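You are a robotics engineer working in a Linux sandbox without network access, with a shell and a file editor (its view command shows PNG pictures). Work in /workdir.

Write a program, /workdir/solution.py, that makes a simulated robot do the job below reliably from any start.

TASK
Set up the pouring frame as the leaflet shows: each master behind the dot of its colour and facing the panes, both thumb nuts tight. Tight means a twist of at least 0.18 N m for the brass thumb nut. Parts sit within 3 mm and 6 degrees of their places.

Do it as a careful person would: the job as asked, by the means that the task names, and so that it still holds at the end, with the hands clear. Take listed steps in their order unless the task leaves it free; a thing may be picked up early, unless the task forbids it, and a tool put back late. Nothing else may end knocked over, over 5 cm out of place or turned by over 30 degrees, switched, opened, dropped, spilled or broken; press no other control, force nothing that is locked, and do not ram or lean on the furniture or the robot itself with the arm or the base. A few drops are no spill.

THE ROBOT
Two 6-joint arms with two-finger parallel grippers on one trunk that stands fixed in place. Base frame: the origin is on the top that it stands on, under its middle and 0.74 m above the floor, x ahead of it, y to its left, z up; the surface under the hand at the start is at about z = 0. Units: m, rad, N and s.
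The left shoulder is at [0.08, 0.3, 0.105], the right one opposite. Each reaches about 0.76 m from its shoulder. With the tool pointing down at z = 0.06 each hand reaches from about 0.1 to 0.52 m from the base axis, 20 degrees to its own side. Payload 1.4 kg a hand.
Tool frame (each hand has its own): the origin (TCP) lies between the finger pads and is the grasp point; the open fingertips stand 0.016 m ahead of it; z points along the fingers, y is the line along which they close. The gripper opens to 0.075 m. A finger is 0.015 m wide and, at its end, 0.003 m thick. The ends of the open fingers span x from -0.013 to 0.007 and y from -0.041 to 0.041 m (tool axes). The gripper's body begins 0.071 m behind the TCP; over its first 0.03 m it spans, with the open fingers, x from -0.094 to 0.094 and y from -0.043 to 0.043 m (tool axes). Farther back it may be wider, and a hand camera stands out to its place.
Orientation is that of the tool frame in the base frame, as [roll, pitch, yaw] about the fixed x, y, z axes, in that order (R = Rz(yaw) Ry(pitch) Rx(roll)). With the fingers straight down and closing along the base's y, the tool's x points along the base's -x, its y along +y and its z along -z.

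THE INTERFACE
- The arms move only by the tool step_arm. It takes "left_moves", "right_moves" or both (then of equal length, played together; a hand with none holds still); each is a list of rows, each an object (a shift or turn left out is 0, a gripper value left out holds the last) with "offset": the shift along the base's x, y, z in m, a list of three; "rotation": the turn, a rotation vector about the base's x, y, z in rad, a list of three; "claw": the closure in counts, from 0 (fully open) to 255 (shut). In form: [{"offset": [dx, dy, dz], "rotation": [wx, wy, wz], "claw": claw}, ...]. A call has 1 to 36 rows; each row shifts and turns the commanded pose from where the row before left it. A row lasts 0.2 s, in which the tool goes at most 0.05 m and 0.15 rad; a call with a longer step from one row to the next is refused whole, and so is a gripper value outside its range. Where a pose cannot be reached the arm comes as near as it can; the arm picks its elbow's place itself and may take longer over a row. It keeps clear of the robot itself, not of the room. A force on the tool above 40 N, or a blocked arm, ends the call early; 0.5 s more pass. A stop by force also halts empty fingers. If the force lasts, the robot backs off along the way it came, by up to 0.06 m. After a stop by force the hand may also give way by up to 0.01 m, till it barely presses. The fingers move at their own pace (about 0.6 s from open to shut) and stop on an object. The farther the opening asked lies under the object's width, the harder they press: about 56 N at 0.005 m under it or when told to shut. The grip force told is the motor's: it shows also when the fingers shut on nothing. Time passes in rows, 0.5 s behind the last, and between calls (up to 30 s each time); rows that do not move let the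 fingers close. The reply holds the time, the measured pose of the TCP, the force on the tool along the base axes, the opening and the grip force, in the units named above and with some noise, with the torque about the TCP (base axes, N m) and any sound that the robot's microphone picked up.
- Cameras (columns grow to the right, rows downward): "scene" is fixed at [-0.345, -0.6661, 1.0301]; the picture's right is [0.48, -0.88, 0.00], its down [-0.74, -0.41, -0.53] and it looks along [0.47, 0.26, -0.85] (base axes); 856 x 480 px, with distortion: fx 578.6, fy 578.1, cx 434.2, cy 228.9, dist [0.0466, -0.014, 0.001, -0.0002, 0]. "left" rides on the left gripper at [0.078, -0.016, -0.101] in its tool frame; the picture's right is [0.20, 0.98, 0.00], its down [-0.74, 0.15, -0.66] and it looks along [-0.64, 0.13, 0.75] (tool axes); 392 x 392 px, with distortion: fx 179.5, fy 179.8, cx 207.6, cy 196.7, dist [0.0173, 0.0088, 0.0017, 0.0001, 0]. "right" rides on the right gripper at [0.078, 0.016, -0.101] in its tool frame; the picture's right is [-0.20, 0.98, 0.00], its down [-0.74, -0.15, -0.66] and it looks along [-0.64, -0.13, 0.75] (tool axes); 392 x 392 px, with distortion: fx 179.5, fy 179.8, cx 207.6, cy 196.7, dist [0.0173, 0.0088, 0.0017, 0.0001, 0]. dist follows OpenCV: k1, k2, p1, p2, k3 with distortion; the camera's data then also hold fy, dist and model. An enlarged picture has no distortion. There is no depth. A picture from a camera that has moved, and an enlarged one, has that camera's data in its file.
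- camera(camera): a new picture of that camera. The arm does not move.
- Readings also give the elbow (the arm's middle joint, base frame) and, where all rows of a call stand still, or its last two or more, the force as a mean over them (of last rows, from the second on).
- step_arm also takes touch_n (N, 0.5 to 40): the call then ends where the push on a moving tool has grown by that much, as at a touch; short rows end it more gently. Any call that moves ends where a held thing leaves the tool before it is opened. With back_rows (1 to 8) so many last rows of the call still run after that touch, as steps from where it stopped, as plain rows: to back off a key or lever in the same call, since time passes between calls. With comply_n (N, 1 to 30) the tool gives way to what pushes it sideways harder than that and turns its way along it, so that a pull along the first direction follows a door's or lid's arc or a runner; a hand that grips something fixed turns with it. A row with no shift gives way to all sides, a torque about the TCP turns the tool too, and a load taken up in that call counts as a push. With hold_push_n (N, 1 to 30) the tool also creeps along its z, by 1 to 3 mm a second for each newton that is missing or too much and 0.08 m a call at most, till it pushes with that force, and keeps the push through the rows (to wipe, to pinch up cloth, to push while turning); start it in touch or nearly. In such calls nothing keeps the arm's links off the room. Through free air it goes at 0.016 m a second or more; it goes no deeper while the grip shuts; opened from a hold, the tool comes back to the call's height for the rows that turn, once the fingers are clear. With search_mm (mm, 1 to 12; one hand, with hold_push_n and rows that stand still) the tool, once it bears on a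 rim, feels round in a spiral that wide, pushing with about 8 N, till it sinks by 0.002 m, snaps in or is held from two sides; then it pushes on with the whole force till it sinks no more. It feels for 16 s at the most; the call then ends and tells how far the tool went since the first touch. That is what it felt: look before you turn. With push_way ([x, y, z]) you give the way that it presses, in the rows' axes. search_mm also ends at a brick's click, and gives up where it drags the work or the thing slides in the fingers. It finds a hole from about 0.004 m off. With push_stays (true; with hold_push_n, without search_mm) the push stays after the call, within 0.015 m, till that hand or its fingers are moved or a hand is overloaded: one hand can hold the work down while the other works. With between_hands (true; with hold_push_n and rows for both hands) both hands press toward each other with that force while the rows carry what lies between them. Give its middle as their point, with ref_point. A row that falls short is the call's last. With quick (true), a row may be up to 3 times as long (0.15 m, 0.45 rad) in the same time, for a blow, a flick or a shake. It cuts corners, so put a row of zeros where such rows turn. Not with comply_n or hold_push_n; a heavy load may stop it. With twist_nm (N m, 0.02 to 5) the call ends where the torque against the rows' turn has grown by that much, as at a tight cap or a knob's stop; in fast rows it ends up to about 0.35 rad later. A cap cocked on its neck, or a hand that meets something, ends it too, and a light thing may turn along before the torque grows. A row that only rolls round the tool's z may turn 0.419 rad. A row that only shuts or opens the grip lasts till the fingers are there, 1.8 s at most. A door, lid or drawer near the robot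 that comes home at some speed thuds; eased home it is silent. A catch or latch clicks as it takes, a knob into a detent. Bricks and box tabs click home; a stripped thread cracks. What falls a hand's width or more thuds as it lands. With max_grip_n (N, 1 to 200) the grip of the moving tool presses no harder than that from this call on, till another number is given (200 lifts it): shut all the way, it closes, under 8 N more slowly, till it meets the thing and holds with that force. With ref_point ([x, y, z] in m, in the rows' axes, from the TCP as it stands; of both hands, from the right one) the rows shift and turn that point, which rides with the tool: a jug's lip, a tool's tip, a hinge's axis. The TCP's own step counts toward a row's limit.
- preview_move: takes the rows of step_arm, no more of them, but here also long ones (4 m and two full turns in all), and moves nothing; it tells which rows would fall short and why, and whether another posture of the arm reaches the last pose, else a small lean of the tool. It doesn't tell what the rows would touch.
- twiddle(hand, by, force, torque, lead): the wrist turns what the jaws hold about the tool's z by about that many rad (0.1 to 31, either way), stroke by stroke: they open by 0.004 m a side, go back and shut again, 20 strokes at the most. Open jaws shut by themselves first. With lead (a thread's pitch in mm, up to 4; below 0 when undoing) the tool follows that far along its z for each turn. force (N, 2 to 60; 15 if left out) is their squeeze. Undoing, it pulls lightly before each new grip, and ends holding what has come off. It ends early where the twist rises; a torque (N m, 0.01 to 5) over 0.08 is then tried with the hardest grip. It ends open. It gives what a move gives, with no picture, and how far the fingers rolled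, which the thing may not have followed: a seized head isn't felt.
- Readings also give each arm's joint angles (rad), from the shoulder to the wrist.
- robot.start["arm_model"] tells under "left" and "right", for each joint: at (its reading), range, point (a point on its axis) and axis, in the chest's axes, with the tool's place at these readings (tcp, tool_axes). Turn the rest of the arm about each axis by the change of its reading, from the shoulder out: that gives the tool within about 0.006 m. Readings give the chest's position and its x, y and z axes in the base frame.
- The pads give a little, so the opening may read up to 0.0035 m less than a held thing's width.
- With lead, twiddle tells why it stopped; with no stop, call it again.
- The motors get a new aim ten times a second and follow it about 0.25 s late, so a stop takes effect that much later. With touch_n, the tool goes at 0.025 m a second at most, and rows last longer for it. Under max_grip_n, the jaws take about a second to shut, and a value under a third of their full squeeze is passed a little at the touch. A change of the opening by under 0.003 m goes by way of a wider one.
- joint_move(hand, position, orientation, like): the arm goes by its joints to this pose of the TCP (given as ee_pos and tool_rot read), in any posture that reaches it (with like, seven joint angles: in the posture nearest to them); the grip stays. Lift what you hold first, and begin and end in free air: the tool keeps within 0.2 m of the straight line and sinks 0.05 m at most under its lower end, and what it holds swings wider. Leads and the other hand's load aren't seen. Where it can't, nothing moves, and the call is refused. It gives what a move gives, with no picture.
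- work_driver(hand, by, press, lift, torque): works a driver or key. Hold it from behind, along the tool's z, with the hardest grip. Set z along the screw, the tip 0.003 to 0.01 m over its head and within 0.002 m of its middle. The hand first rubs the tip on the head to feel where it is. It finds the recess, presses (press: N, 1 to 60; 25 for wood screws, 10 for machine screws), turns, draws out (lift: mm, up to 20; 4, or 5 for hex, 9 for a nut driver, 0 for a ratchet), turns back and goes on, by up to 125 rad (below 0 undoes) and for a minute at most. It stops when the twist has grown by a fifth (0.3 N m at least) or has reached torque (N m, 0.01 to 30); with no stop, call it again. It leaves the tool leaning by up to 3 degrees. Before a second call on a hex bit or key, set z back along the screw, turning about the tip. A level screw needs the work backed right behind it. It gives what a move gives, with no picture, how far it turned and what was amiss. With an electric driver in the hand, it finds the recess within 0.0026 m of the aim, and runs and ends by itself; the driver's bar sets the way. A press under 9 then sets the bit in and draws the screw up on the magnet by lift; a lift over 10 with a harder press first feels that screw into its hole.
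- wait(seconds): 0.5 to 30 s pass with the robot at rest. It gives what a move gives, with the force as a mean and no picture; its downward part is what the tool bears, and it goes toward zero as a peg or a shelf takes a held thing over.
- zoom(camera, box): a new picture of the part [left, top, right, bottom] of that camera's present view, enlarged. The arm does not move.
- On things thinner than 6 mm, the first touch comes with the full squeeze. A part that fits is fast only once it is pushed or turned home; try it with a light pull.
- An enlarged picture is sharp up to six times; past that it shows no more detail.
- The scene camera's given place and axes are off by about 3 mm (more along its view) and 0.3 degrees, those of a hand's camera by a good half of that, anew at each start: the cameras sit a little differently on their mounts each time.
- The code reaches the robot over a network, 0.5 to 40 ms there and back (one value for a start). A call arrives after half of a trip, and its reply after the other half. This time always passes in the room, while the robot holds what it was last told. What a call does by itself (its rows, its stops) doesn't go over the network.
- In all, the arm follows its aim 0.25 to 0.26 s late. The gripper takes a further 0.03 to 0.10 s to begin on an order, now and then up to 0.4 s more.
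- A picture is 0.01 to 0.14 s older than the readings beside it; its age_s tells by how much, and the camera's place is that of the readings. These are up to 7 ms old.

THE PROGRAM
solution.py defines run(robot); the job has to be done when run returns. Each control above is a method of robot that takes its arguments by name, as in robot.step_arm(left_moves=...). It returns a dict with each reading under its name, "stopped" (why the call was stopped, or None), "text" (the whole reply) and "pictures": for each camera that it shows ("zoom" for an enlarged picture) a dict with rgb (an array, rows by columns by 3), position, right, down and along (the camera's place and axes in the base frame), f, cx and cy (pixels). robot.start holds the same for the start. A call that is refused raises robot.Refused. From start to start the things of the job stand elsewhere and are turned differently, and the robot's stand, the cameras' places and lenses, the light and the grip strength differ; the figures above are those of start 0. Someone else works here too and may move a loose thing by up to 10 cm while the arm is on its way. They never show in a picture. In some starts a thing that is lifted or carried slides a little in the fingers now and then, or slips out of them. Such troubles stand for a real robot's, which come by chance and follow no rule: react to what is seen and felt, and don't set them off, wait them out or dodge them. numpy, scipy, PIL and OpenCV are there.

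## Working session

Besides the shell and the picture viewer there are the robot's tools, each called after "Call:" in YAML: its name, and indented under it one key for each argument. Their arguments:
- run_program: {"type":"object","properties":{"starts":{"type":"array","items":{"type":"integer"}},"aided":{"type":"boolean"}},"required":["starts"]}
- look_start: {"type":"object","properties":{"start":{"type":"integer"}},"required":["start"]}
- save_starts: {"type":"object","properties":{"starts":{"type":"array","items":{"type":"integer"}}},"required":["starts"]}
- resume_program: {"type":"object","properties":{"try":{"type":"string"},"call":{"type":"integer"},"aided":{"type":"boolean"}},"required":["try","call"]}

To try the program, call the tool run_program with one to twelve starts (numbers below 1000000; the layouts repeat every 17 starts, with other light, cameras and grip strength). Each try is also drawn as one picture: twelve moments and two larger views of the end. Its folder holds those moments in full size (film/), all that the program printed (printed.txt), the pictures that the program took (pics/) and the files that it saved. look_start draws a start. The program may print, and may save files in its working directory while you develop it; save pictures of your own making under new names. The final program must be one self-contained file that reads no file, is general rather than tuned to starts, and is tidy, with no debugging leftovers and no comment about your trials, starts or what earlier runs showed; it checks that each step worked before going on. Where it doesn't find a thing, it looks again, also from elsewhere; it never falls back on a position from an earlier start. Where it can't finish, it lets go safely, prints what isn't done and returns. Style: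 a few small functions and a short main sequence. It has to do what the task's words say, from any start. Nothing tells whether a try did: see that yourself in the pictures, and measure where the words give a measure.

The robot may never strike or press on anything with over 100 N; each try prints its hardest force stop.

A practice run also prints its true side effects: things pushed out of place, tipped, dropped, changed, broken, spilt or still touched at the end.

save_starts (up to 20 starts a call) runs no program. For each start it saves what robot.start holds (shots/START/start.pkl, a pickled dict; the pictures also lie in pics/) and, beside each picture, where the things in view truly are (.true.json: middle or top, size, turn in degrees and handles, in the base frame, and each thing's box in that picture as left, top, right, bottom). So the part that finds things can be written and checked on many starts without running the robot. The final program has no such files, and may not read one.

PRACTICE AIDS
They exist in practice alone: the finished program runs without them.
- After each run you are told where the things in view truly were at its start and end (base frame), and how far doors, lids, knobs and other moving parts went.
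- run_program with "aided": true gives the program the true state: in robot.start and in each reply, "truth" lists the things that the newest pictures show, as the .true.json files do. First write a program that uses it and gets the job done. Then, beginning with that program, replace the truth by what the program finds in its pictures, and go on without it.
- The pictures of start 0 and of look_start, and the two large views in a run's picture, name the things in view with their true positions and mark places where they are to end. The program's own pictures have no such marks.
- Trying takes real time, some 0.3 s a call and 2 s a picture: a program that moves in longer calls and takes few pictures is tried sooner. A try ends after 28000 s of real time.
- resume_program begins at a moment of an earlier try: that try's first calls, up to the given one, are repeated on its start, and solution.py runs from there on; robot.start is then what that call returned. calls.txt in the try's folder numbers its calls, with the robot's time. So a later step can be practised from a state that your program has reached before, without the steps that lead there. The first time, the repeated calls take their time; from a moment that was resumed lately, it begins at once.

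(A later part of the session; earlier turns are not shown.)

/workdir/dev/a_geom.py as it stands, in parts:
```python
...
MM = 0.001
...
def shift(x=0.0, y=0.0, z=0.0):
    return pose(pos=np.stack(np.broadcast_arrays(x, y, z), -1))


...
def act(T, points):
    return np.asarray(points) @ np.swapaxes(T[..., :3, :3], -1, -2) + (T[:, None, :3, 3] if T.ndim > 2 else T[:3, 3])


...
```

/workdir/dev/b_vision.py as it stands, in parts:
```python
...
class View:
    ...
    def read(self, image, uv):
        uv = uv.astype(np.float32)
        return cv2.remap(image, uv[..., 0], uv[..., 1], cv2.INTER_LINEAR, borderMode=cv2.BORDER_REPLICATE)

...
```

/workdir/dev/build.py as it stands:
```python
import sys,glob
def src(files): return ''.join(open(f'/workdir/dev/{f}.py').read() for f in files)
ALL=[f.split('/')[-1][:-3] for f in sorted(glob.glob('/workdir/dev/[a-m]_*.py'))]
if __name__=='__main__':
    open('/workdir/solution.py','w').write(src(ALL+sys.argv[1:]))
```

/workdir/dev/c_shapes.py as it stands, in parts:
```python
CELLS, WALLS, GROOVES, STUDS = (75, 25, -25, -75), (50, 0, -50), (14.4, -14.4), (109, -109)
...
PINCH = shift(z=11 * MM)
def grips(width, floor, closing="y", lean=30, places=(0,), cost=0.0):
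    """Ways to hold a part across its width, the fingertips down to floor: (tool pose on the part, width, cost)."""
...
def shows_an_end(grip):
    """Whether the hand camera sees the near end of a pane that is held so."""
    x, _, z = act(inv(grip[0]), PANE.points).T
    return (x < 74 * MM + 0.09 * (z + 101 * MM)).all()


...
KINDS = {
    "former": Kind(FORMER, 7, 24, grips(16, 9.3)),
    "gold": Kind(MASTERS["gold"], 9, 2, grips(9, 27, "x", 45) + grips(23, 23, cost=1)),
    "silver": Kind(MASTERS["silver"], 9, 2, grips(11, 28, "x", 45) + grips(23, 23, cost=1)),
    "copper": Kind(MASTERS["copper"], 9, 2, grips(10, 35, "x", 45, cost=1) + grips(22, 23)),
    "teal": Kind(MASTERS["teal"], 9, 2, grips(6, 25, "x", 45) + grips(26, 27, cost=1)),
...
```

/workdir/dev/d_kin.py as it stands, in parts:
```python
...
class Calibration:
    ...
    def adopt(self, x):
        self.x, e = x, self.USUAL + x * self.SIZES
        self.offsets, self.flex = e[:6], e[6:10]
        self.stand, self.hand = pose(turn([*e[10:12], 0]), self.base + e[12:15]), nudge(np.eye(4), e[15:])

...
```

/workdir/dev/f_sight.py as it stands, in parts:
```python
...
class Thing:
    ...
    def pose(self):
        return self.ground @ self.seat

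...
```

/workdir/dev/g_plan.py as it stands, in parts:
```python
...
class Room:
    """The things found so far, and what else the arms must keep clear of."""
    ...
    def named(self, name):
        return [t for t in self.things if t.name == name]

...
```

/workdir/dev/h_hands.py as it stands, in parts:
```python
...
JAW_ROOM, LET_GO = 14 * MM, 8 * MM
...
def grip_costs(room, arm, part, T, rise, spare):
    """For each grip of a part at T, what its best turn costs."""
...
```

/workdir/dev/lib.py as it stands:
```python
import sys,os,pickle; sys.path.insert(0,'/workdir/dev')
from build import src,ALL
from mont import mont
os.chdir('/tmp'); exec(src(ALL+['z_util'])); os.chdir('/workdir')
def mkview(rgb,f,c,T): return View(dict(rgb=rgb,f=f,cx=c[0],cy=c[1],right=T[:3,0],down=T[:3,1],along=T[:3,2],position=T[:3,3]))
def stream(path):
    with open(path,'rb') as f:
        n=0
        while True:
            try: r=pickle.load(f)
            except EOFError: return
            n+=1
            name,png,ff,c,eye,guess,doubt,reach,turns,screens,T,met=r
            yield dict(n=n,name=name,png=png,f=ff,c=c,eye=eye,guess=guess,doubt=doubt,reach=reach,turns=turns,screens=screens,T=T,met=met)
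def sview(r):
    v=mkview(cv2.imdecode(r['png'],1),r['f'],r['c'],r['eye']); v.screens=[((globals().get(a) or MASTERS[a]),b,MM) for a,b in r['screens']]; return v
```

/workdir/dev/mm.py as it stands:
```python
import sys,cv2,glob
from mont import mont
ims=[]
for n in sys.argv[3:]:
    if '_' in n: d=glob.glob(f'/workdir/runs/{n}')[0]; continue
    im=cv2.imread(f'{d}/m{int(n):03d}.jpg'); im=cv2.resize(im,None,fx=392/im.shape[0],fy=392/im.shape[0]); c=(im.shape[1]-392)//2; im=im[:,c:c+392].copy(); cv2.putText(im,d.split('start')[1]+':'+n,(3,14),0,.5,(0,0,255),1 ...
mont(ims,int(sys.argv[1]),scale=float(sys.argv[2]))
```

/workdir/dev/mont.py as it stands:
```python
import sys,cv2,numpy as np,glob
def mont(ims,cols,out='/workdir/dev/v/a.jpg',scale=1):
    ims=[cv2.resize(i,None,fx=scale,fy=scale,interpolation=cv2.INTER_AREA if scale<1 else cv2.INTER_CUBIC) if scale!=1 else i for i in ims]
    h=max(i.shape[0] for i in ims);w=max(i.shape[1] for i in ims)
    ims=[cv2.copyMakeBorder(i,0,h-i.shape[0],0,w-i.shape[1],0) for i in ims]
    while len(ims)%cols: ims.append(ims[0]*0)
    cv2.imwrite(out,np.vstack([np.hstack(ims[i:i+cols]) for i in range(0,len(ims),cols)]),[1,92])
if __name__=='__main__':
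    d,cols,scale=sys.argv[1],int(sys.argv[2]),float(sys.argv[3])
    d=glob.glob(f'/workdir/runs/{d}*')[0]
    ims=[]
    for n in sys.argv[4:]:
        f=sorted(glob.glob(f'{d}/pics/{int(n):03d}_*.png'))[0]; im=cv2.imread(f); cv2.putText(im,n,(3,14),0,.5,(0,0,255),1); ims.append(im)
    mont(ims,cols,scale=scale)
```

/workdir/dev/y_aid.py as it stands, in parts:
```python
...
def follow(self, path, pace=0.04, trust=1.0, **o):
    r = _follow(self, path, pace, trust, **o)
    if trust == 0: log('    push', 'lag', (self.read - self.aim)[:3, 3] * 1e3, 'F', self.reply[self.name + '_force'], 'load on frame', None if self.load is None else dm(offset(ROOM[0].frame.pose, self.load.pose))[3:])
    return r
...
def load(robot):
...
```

```bash
cd /workdir
cat >> dev/lib.py <<'E'
def room_from(run,tag='survey',robot=None):
    st=pickle.load(open(f'/workdir/runs/{run}/state_{tag}.pkl','rb'))
    start=pickle.load(open('/workdir/shots/%d/start.pkl'%(int(run.split('start')[1])%17),'rb'))
    robot=robot(start) if robot else type('R',(),dict(start=start))
    room=Room(robot); room.back,room.dots=st['back'],st['dots']
    for t,(n,met,h,seat,anchor) in zip(room.things,st['things']):
        t.met,t.seat,t.anchor=met,seat,anchor; t.holder=None if h is None else [x for x in room.things+room.arms if x.name==h][0]
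    for a,(si,x,m,aim) in zip(room.arms,st['arms']): a.truth.sightings,a.mount=si,m; a.truth.adopt(x)
    return room
E
cat > dev/t1.py <<'E'
exec(open('/workdir/dev/lib.py').read())
K=KINDS['pane']; K.grips=grips(4,57,'x',45,(-75,-68,-32,-25,25,32,68,75))
lab=['%d/%d%s'%(round(act(t,PINCH[:3,3])[1]*1e3),round(np.degrees(np.arcsin(t[1,2]))),'*' if shows_an_end((t,)) else '') for t,w,c in K.grips]
for run in ('015_start2','015_start6'):
    room=room_from(run); print(run,[a.truth.stand[:3,3] for a in room.arms],room.back)
    for a in room.arms:
        for p in room.named('pane'):
            c=grip_costs(room,a,p,p.pose,.025,JAW_ROOM); print(' take',a.name,p.pose[:2,3],*[l for l,x in zip(lab,c) if np.isfinite(x)][:24])
        for x in GROOVES:
            c=grip_costs(room,a,p,room.frame.pose@shift(x*MM,0,.016),.078,LET_GO); print(' give',a.name,x,*[l for l,x in zip(lab,c) if np.isfinite(x)][:24])
E
python3 dev/t1.py; for s in 2 6 9 10 12; do grep -h "== p\|push lag\|truth" runs/015_start$s/log.txt | awk '/== nut/{exit} /==/{if(n)print n" pushes";n=0;print} /push/{n++} /truth/{t=$0} END{print n,t}' | cut -c1-100 | tr '\n' ';' | cut -c1-420; echo; done
```

```text
015_start2 [array([ 0.06,  0.3 , -0.  ]), array([ 0.06, -0.3 ,  0.  ])] 0.5119059167485536
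 take left [ 0.4 -0.1] 25/45 32/45 68/45 75/45 25/38 32/38 -75/30* -68/30* -32/30 -25/30 25/30 -75/23* -68/23* -32/23 -25/23 -75/15* -68/15*
 take left [ 0.44 -0.09] 25/45 32/45 68/45 75/45 -75/38* -68/38* -32/38 -25/38 25/38 32/38 -75/30* -68/30* -32/30 -25/30 -75/23* -68/23* -32/23 -75/15* -68/15*
 give left 14.4 -25/45 68/45 75/45 -32/38 -25/38 68/38 75/38 -32/30 -25/30 25/30 32/30 68/30 75/30 -32/23 -25/23 25/23 32/23 68/23 75/23 -32/15* -25/15 25/15 32/15 68/15
 give left -14.4 -32/45 -25/45 68/45 75/45 -32/38 -25/38 68/38 75/38 -32/30 -25/30 25/30 32/30 68/30 75/30 -32/23 -25/23 25/23 32/23 68/23 75/23 -32/15* -25/15 25/15 32/15
 take right [ 0.4 -0.1] -32/45 -25/45 25/45 32/45 68/45 75/45 -75/38* -68/38* -32/38 -25/38 25/38 32/38 68/38 75/38 -75/30* -68/30* -32/30 -25/30 25/30 32/30 68/30 75/30 -75/23* -68/23*
 take right [ 0.44 -0.09] -32/45 -25/45 25/45 32/45 68/45 75/45 -32/38 -25/38 25/38 32/38 68/38 75/38 -32/30 -25/30 25/30 32/30 68/30 75/30 -75/23* -68/23* -32/23 -25/23 25/23 32/23
 give right 14.4 -32/45 -25/45 -75/38* -68/38*
 give right -14.4 -32/45 -25/45 -75/38* -68/38* -32/38 -25/38 -75/30* -68/30*
015_start6 [array([ 0.06,  0.3 , -0.  ]), array([ 0.06, -0.3 , -0.  ])] 0.5219099162803247
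 take left [ 0.43 -0.21] -75/45* -68/45* -32/45 -25/45 -75/38* -68/38*
 take left [ 0.47 -0.2 ] -75/45* -68/45*
 give left 14.4 -32/45 -25/45 68/45 75/45 -75/38* -68/38* -32/38 -25/38 68/38 75/38 -75/30* -68/30* -32/30 -25/30 25/30 32/30 68/30 75/30 -75/23* -68/23* -32/23 -25/23 25/23 32/23
 give left -14.4 -32/45 -25/45 68/45 75/45 -75/38* -68/38* -32/38 -25/38 68/38 75/38 -75/30* -68/30* -32/30 -25/30 25/30 32/30 68/30 75/30 -75/23* -68/23* -32/23 -25/23 25/23 32/23
 take right [ 0.43 -0.21] 25/45 32/45 68/45 75/45 -32/38 -25/38 25/38 32/38 68/38 75/38 -32/30 -25/30 25/30 32/30 68/30 75/30 -75/23* -68/23* -32/23 -25/23 25/23 32/23 68/23 75/23
 take right [ 0.47 -0.2 ] 25/45 32/45 68/45 75/45 25/38 32/38 68/38 75/38 25/30 32/30 68/30 75/30 -32/23 -25/23 25/23 32/23 68/23 75/23 -32/15* -25/15 25/15 32/15 68/15 75/15
 give right 14.4 -32/45 -25/45 68/45 75/45 -75/38* -68/38* -32/38 -25/38 68/38 75/38 -75/30* -68/30* -32/30 -25/30 25/30 32/30 -75/23* -68/23* -32/23 -25/23
 give right -14.4 -32/45 -25/45 68/45 75/45 -75/38* -68/38* -32/38 -25/38 68/38 75/38 -75/30* -68/30* -32/30 -25/30 25/30 32/30 -75/23* -68/23* -32/23 -25/23 -75/15* -68/15*
== pane [ 0.4  -0.1   0.01] 1 right lean 30 w 4 [ -0.  -68.   63.9] t 266.0;8   truth clear pane [-14.   1.  51.] -90.0 0 [0.016, 0.086];

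== pane [ 0.43 -0.21  0.01] 1 right lean 23 w 4 [ -0.   -68.    63.45] t 276.4;11   truth clear pane [-13.98   0.73  51.  ] -87.0 0 [0.016, 0.086];

== pane [ 0.4  -0.32  0.01] 1 right lean 23 w 4 [ -0.   -68.    63.45] t 248.4;10 pushes;== pane [ 0.44 -0.31  0.01] 0 right lean 23 w 4 [ -0.   -68.    63.45] t 306.7;13 pushes;== plate [0.48 0.04 0.  ] 0 left lean 23 w 44 [0.   0.   8.25] t 236.2;74   truth blue top plate [-1.    0.05 91.  ] -87.0 0 [0.086, 0.096];

== pane [ 0.38 -0.08  0.01] 0 left lean 15 w 4 [ -0.  -32.   62.9] t 272.5;10 pushes;== pane [ 0.42 -0.07  0.  ] 0 left lean 15 w 4 [ -0.  -68.   62.9] t 348.2;43 pushes;== plate [0.47 0.29 0.  ] 0 left lean 7 w 44 [0.   0.   7.04] t 480.6;39   truth blue top plate [ 0.  1. 91.] -90.0 0 [0.086, 0.096];

== pane [ 0.41 -0.19  0.01] 1 right lean 30 w 4 [ -0.  -68.   63.9] t 281.7;12 pushes;== pane [ 0.45 -0.2   0.01] 0 right lean 30 w 4 [ -0.  -68.   63.9] t 331.8;11 pushes;== plate [0.45 0.12 0.  ] 0 left lean 23 w 44 [ 0.   25.    8.25] t 266.5;51   truth blue top plate [-0.02 -1.   91.  ] -89.0 0 [0.086, 0.096];
```

```bash
cd /workdir; awk '/== plate/{p=1} /== nut/{p=0} p' runs/015_start9/log.txt | cut -c1-125 | sed 's/load on frame//; s/ \+/ /g' | head -48; echo; awk '/== plate/{p=1} /== nut/{p=0} p' runs/015_start9/log.txt | cut -c1-125 | sed 's/load on frame//; s/ \+/ /g' | tail -12
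```

```text
== plate [0.48 0.04 0. ] 0 left lean 23 w 44 [0. 0. 8.25] t 236.2
 set_jaws 58.0 -> 57.9 f=0
 #103 left PLATE met 1.00 [ 0.43 0.43 -0.1 -1.9 0.59 -0.54] sd [0.1 0.23 0.24]
 settle True t=396 miss [ 0.12 -0.02 -0.09 0.07 -0.37 -0.17]
 #104 left PLATE met 1.00 [ 0.22 0.49 -0.03 0.43 -1.55 -0.18] sd [0.07 0.1 0.13]
 settle True t=397 miss [-0.13 0.08 0.03 0.25 0.15 0.3 ]
 settle True t=402 miss [ 0.14 -0.03 0.13 -0.62 -0.32 -1.13]
 set_jaws 0.0 -> 43.5 f=55
 #105 left PLATE met 0.99 [ 0.01 0.31 0.15 -0.1 -0.42 0.4 ] sd [0.07 0.09 0.11]
 #106 left FRAME met 1.00 [ 0.03 0.12 -0.19 -2.96 -1.3 0.69] sd [0.21 0.86 1.41]
 #107 left PLATE met 0.98 [ 0.05 0.16 0.14 -0.1 -0.36 0.42] sd [0.07 0.09 0.11]
 settle True t=414 miss [ 0.17 0.01 0.07 0.28 0.38 -0.45]
 #108 left FRAME met 1.00 [ 0.09 0.05 -0.24 -1.67 0.34 -0.91] sd [0.23 0.97 1.52]
 #109 left PLATE met 0.99 [ 0.04 0.19 0.13 -0.1 -0.39 0.41] sd [0.07 0.09 0.11]
 settle True t=419 miss [-0.06 -0.08 0.03 0.15 0.4 0.58]
 push lag [ 0.86 -1.03 3.88] F [1.3, 1.2, 0.0] [ 0.89 -1.17 110.54]
 push lag [ 0.27 -0.38 4.84] F [1.3, -0.5, -1.6] [ 0.34 -0.5 106.44]
 push lag [ 0.47 -0.15 4.54] F [0.2, 0.0, -0.8] [ 0.54 -0.28 102.05]
 push lag [1.28 0.39 3.03] F [0.2, 0.1, -2.2] [ 1.39 0.26 96.13]
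 push lag [1.09 0.05 3.44] F [-0.3, -0.1, -1.8] [ 1.16 -0.09 90.62]
 push lag [0.89 0.09 6.15] F [1.1, -2.0, 1.1] [ 0.99 -0.09 88.25]
 push lag [0.89 0.09 6.15] F [1.6, -0.6, 0.0] [ 0.99 -0.09 88.25]
 push lag [1.19 0.39 6.15] F [-0.4, -1.5, -0.2] [ 1.32 0.21 88.24]
 push lag [ 0.69 -1.01 5.55] F [1.0, -1.3, 1.1] [ 0.75 -1.19 87.65]
 truth blue top plate [-1. 0.05 91. ] -87.0 1 [0.086, 0.097]
 set_jaws 53.5 -> 53.6 f=0
 push lag [ 3.06 -2.57 6.91] F [-0.2, 0.1, -1.4] None
 #110 left FRAME met 0.98 [ 0.04 0.04 -0.16 -0.67 -0.4 0.42] sd [0.2 0.78 1.2 ]
 #111 left PLATE met 0.99 [ 0.15 0.54 -0.02 0.52 -0.38 0.33] sd [0.09 0.17 0.18]
 seat [ 0.15 0.54 -0.02 0.52 -0.38 0.33]
 truth blue top plate [-1. 0.05 91. ] -87.0 0 [0.086, 0.096]

 push lag [1.09 0.05 3.44] F [-0.3, -0.1, -1.8] [ 1.16 -0.09 90.62]
 push lag [0.89 0.09 6.15] F [1.1, -2.0, 1.1] [ 0.99 -0.09 88.25]
 push lag [0.89 0.09 6.15] F [1.6, -0.6, 0.0] [ 0.99 -0.09 88.25]
 push lag [1.19 0.39 6.15] F [-0.4, -1.5, -0.2] [ 1.32 0.21 88.24]
 push lag [ 0.69 -1.01 5.55] F [1.0, -1.3, 1.1] [ 0.75 -1.19 87.65]
 truth blue top plate [-1. 0.05 91. ] -87.0 1 [0.086, 0.097]
 set_jaws 53.5 -> 53.6 f=0
 push lag [ 3.06 -2.57 6.91] F [-0.2, 0.1, -1.4] None
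 #110 left FRAME met 0.98 [ 0.04 0.04 -0.16 -0.67 -0.4 0.42] sd [0.2 0.78 1.2 ]
 #111 left PLATE met 0.99 [ 0.15 0.54 -0.02 0.52 -0.38 0.33] sd [0.09 0.17 0.18]
 seat [ 0.15 0.54 -0.02 0.52 -0.38 0.33]
 truth blue top plate [-1. 0.05 91. ] -87.0 0 [0.086, 0.096]
```

```bash
cd /workdir; awk '/== pane/{n++} /== plate/{n=9} n==2' runs/015_start10/log.txt | cut -c1-125 | sed 's/load on frame//; s/ \+/ /g; s/F \[[^]]*\]//; s/push lag//' | head -56
```

```text
== pane [ 0.42 -0.07 0. ] 0 left lean 15 w 4 [ -0. -68. 62.9] t 348.2
 set_jaws 18.0 -> 18.4 f=0
 #109 left PANE_BOARD met 0.82 [-0.11 0.29 -0.17 -1.61 -2.46 0.25] sd [0.12 0.21 0.43]
 #110 left PANE met 0.89 [-0.05 0.18 0.03 0.14 0.21 0.05] sd [0.34 0.81 0.49]
 settle True t=358 miss [ 0.09 -0.22 -0.06 -0.49 -0.04 -0.42]
 #111 left PANE_BOARD met 0.86 [-0.03 0.36 0.11 0.5 -0.56 -0.58] sd [0.11 0.18 0.38]
 #112 left PANE met 0.90 [-0.02 -0.16 -0. 0.12 0.2 0.08] sd [0.31 0.83 0.49]
 settle True t=363 miss [-0.35 -0.12 -0.05 0.44 0.57 2.53]
 settle True t=366 miss [ 0.05 -0.13 0.33 0.2 0.02 0.88]
 set_jaws 0.0 -> 3.2 f=59
 #113 left PANE met 0.88 [ 2.07 0.58 0.02 -0.9 2.62 -2.7 ] sd [0.28 1.16 1.71]
 #114 left FRAME met 0.92 [ 0. 0.1 0.16 -0.17 0.6 -0.1 ] sd [0.13 0.16 0.33]
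 #115 left PANE met 0.84 [ 0.6 -0.29 -0.23 -0.07 -0.28 -0.13] sd [0.29 0.57 1.45]
 settle True t=380 miss [ 0.11 0.16 0.14 -0.25 0.63 -0.43]
 #116 left FRAME met 0.91 [0.09 0.04 0.03 0.01 0.54 0.21] sd [0.14 0.13 0.32]
 #117 left PANE met 0.55 [ 1.67 -0.16 -0.18 0.01 1.66 -1.49] sd [0.38 1.36 1.87]
 settle True t=382 miss [-0.07 0.16 -0.23 -0.5 0.37 -0.3 ]
  [-0.99 0.2 4.2 ]  [-14.72 0.48 83.62]
  [-1.49 0.5 8.89]  [-14.56 0.59 83.49]
  [-1.89 0.2 8.9 ]  [-14.63 0.29 83.13]
  [-1.59 0.8 9.39]  [-14.18 0.69 83.38]
  [-1.39 0.7 9.18]  [-13.99 0.93 82.98]
  [-0.97 1.18 0.12]  [-14.56 1.43 95.84]
 #118 left FRAME met 0.90 [ 0.03 0.12 0.09 -0.3 0.4 0.31] sd [0.14 0.13 0.31]
 #119 left PANE met 0.81 [ 3.3 -0.05 -0.23 -0.24 3.02 -2.98] sd [0.3 1.3 1.78]
 settle True t=399 miss [ 0.03 0.06 -0.1 -0.06 -0.41 -0.53]
 #120 left FRAME met 0.91 [ 0.03 0.04 -0.03 -0.12 -0.05 -0.16] sd [0.13 0.14 0.3 ]
 #121 left PANE met 0.78 [ 2.82 -0.04 -0.24 -0.25 2.33 -2.28] sd [0.31 1.42 1.83]
 settle True t=404 miss [ 0.01 -0.06 0.35 -0.37 0.67 -0.72]
  [0.34 0.92 5.99]  [-13.93 0.81 85.3 ]
  [-0.06 0.92 8.98]  [-14.02 0.8 85.15]
  [-0.56 0.32 9.04]  [-14.12 0.21 84.98]
  [-0.36 -0.08 9.13]  [-13.96 0.26 84.5 ]
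  [-0.07 1.32 9.23]  [-13.45 1.67 84.43]
  [1.47 0.31 1.4 ]  [-12.74 0.82 96.86]
 #122 left FRAME met 0.90 [ 0.05 0.11 -0.01 -0.23 -0.1 -0.03] sd [0.13 0.14 0.31]
 #123 left PANE met 0.79 [ 2.68 -0.02 -0.37 -0.45 2.04 -2.07] sd [0.27 0.59 1.43]
 settle True t=421 miss [-0.03 -0.18 0.01 -0.03 -0.59 0.19]
 #124 left FRAME met 0.91 [ 0.11 0.04 -0.15 -0.14 -0.79 -0.14] sd [0.13 0.13 0.31]
 #125 left PANE met 0.74 [ 3.29 -0.13 -0.21 -0.16 3.04 -2.86] sd [0.31 1.33 1.8 ]
 settle True t=426 miss [ 0.05 0.18 0.06 -0.04 -0.12 -0.61]
  [ 0.24 -0.14 0.79]  [-14.18 -0.1 80.26]
  [-0.27 -0.34 -0.42]  [-14.87 -0.3 70.86]
  [0.71 0.47 1.06]  [-13.83 0.46 62.98]
  [ 0.29 -0.33 1.45]  [-14.11 -0.31 55.43]
  [0.08 0.08 2.59]  [-14.03 0.05 49. ]
  [-0.13 -0.02 0.94]  [-14.42 -0.06 40.92]
  [ 0.16 -0.22 2.92]  [-14.03 -0.25 34.81]
  [-0.25 -0.51 3.24]  [-14.39 -0.71 29.14]
  [-0.06 -0.71 4.86]  [-14.2 -0.9 24.94]
  [-0.26 -0.91 5.86]  [-14.22 -1.1 21.72]
  [-0.17 -0.91 7.59]  [-14.18 -1.51 20.61]
  [-0.57 -0.91 7.39]  [-13.84 -1.69 19.97]
  [-0.07 -1.01 6.99]  [-13.82 -1.77 19.64]
  [ 0.33 -0.71 6.49]  [-13.77 -0.98 18.74]
  [ 0.98 -1.55 2.61]  [-12.99 -1.65 98.81]
```

```bash
cd /workdir; python3 dev/mm.py 4 1 015_start10 113 115 117 125 015_start9 `grep -h "PANE met" runs/015_start9/log.txt | sed -n '3p;5p' | sed 's/ *#\([0-9]*\).*/\1/'` 015_start12 `grep -h "PANE met" runs/015_start12/log.txt | sed -n '3p;5p' | sed 's/ *#\([0-9]*\).*/\1/'`; grep -h "PANE met" runs/015_start{2,6,9,12}/log.txt | awk '{print}' | cut -c1-110 | sed 's/ \+/ /g' | awk '$0!~/sd \[0.3/'
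```

```text
 #120 right PANE met 0.92 [ 0.04 0.15 0.07 -0.28 -0.07 -0.04] sd [0.28 0.88 0.48]
 #121 right PANE met 0.82 [-0.3 0.25 -0.07 -0.33 -1.21 -0.71] sd [0.22 1.02 1.58]
 #123 right PANE met 0.85 [-0.82 0.1 -0.05 -0.06 -1.18 -1.46] sd [0.2 0.6 1.37]
 #125 right PANE met 0.89 [-0.26 -0.04 0. 0.01 -0.62 -1. ] sd [0.19 0.53 1.35]
 #127 right PANE met 1.00 [ 0.05 0.35 0.05 0.02 0. -0.03] sd [0.48 1. 0.5 ]
 #80 right PANE met 0.92 [-0.06 0.04 -0.03 -0.21 0.1 0.04] sd [0.28 0.85 0.49]
 #82 right PANE met 0.91 [ 0.02 0.11 0.02 -0.22 -0.01 0.01] sd [0.28 0.86 0.48]
 #83 right PANE met 0.79 [-0.08 0.07 -0.1 -0.12 0.28 0.37] sd [0.24 0.84 1.49]
 #85 right PANE met 0.79 [-0.11 0.01 0. -0.2 0.61 0.21] sd [0.21 0.72 1.44]
 #87 right PANE met 0.85 [ 0.06 0.01 0.02 -0.18 0.98 0.37] sd [0.21 0.73 1.44]
 #89 right PANE met 1.00 [ 0.05 0.17 0. 0.01 0. -0.02] sd [0.48 1. 0.5 ]
 #85 right PANE met 0.92 [-0.17 0.49 -0.18 -0.67 -0.95 0.68] sd [0.21 0.62 1.43]
 #87 right PANE met 0.84 [ 0.05 0.19 -0.17 -0.28 -0.76 0.35] sd [0.21 0.56 1.4 ]
 #89 right PANE met 0.84 [-0.61 0.21 -0.01 -0.12 -1.89 1.3 ] sd [0.22 0.62 1.42]
 #91 right PANE met 1.00 [-0. -0.03 0.05 -0. -0. -0.01] sd [0.48 1. 0.5 ]
 #95 right PANE met 0.77 [-0.16 -0.14 0.02 0.22 0.11 -0.02] sd [0.29 0.85 0.48]
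 #96 right PANE met 0.94 [ 0.35 0.27 -0.14 -0.48 1.8 -1.07] sd [0.22 1.04 1.64]
 #98 right PANE met 0.80 [-0.19 0.23 0.05 -0.19 0.66 -0.41] sd [0.24 1.24 1.68]
 #100 right PANE met 0.81 [-0.11 0.2 -0.01 -0.23 0.83 -0.51] sd [0.25 1.22 1.68]
 #102 right PANE met 1.00 [-0.09 0.5 0.03 0.06 -0. -0.05] sd [0.48 1. 0.5 ]
 #122 right PANE met 0.90 [ 0.02 0.06 -0.02 -0.1 0.07 0.02] sd [0.29 0.86 0.49]
 #124 right PANE met 0.89 [ 0.02 0.1 0.06 -0.23 0.04 -0.02] sd [0.28 0.88 0.48]
 #125 right PANE met 0.83 [-0.01 0.01 0.1 -0.22 0.32 0.48] sd [0.2 0.68 1.38]
 #127 right PANE met 0.91 [ 0.06 -0.06 0.19 -0.16 0.71 0.44] sd [0.19 0.55 1.33]
 #129 right PANE met 0.82 [-0.33 -0.07 0.09 -0.05 -0.03 -0.12] sd [0.19 0.51 1.33]
 #131 right PANE met 1.00 [ 0.08 -0.1 -0.07 -0.01 0. -0.02] sd [0.48 1. 0.5 ]
 #135 right PANE met 0.81 [ 0.09 -0.17 0.06 0.25 -0.13 0.01] sd [0.29 0.89 0.48]
 #136 right PANE met 0.86 [-0.07 0.06 0.12 -0.18 -0.72 -0.11] sd [0.19 0.52 1.32]
 #138 right PANE met 0.89 [-0.01 -0.12 0.18 -0.04 -0.46 -0.04] sd [0.2 0.49 1.31]
 #140 right PANE met 0.87 [-0.02 -0.11 0.18 -0.03 -0.44 -0.08] sd [0.19 0.49 1.31]
 #142 right PANE met 1.00 [ 0.09 -0.05 0.02 -0.02 0. -0.05] sd [0.48 1. 0.5 ]
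```

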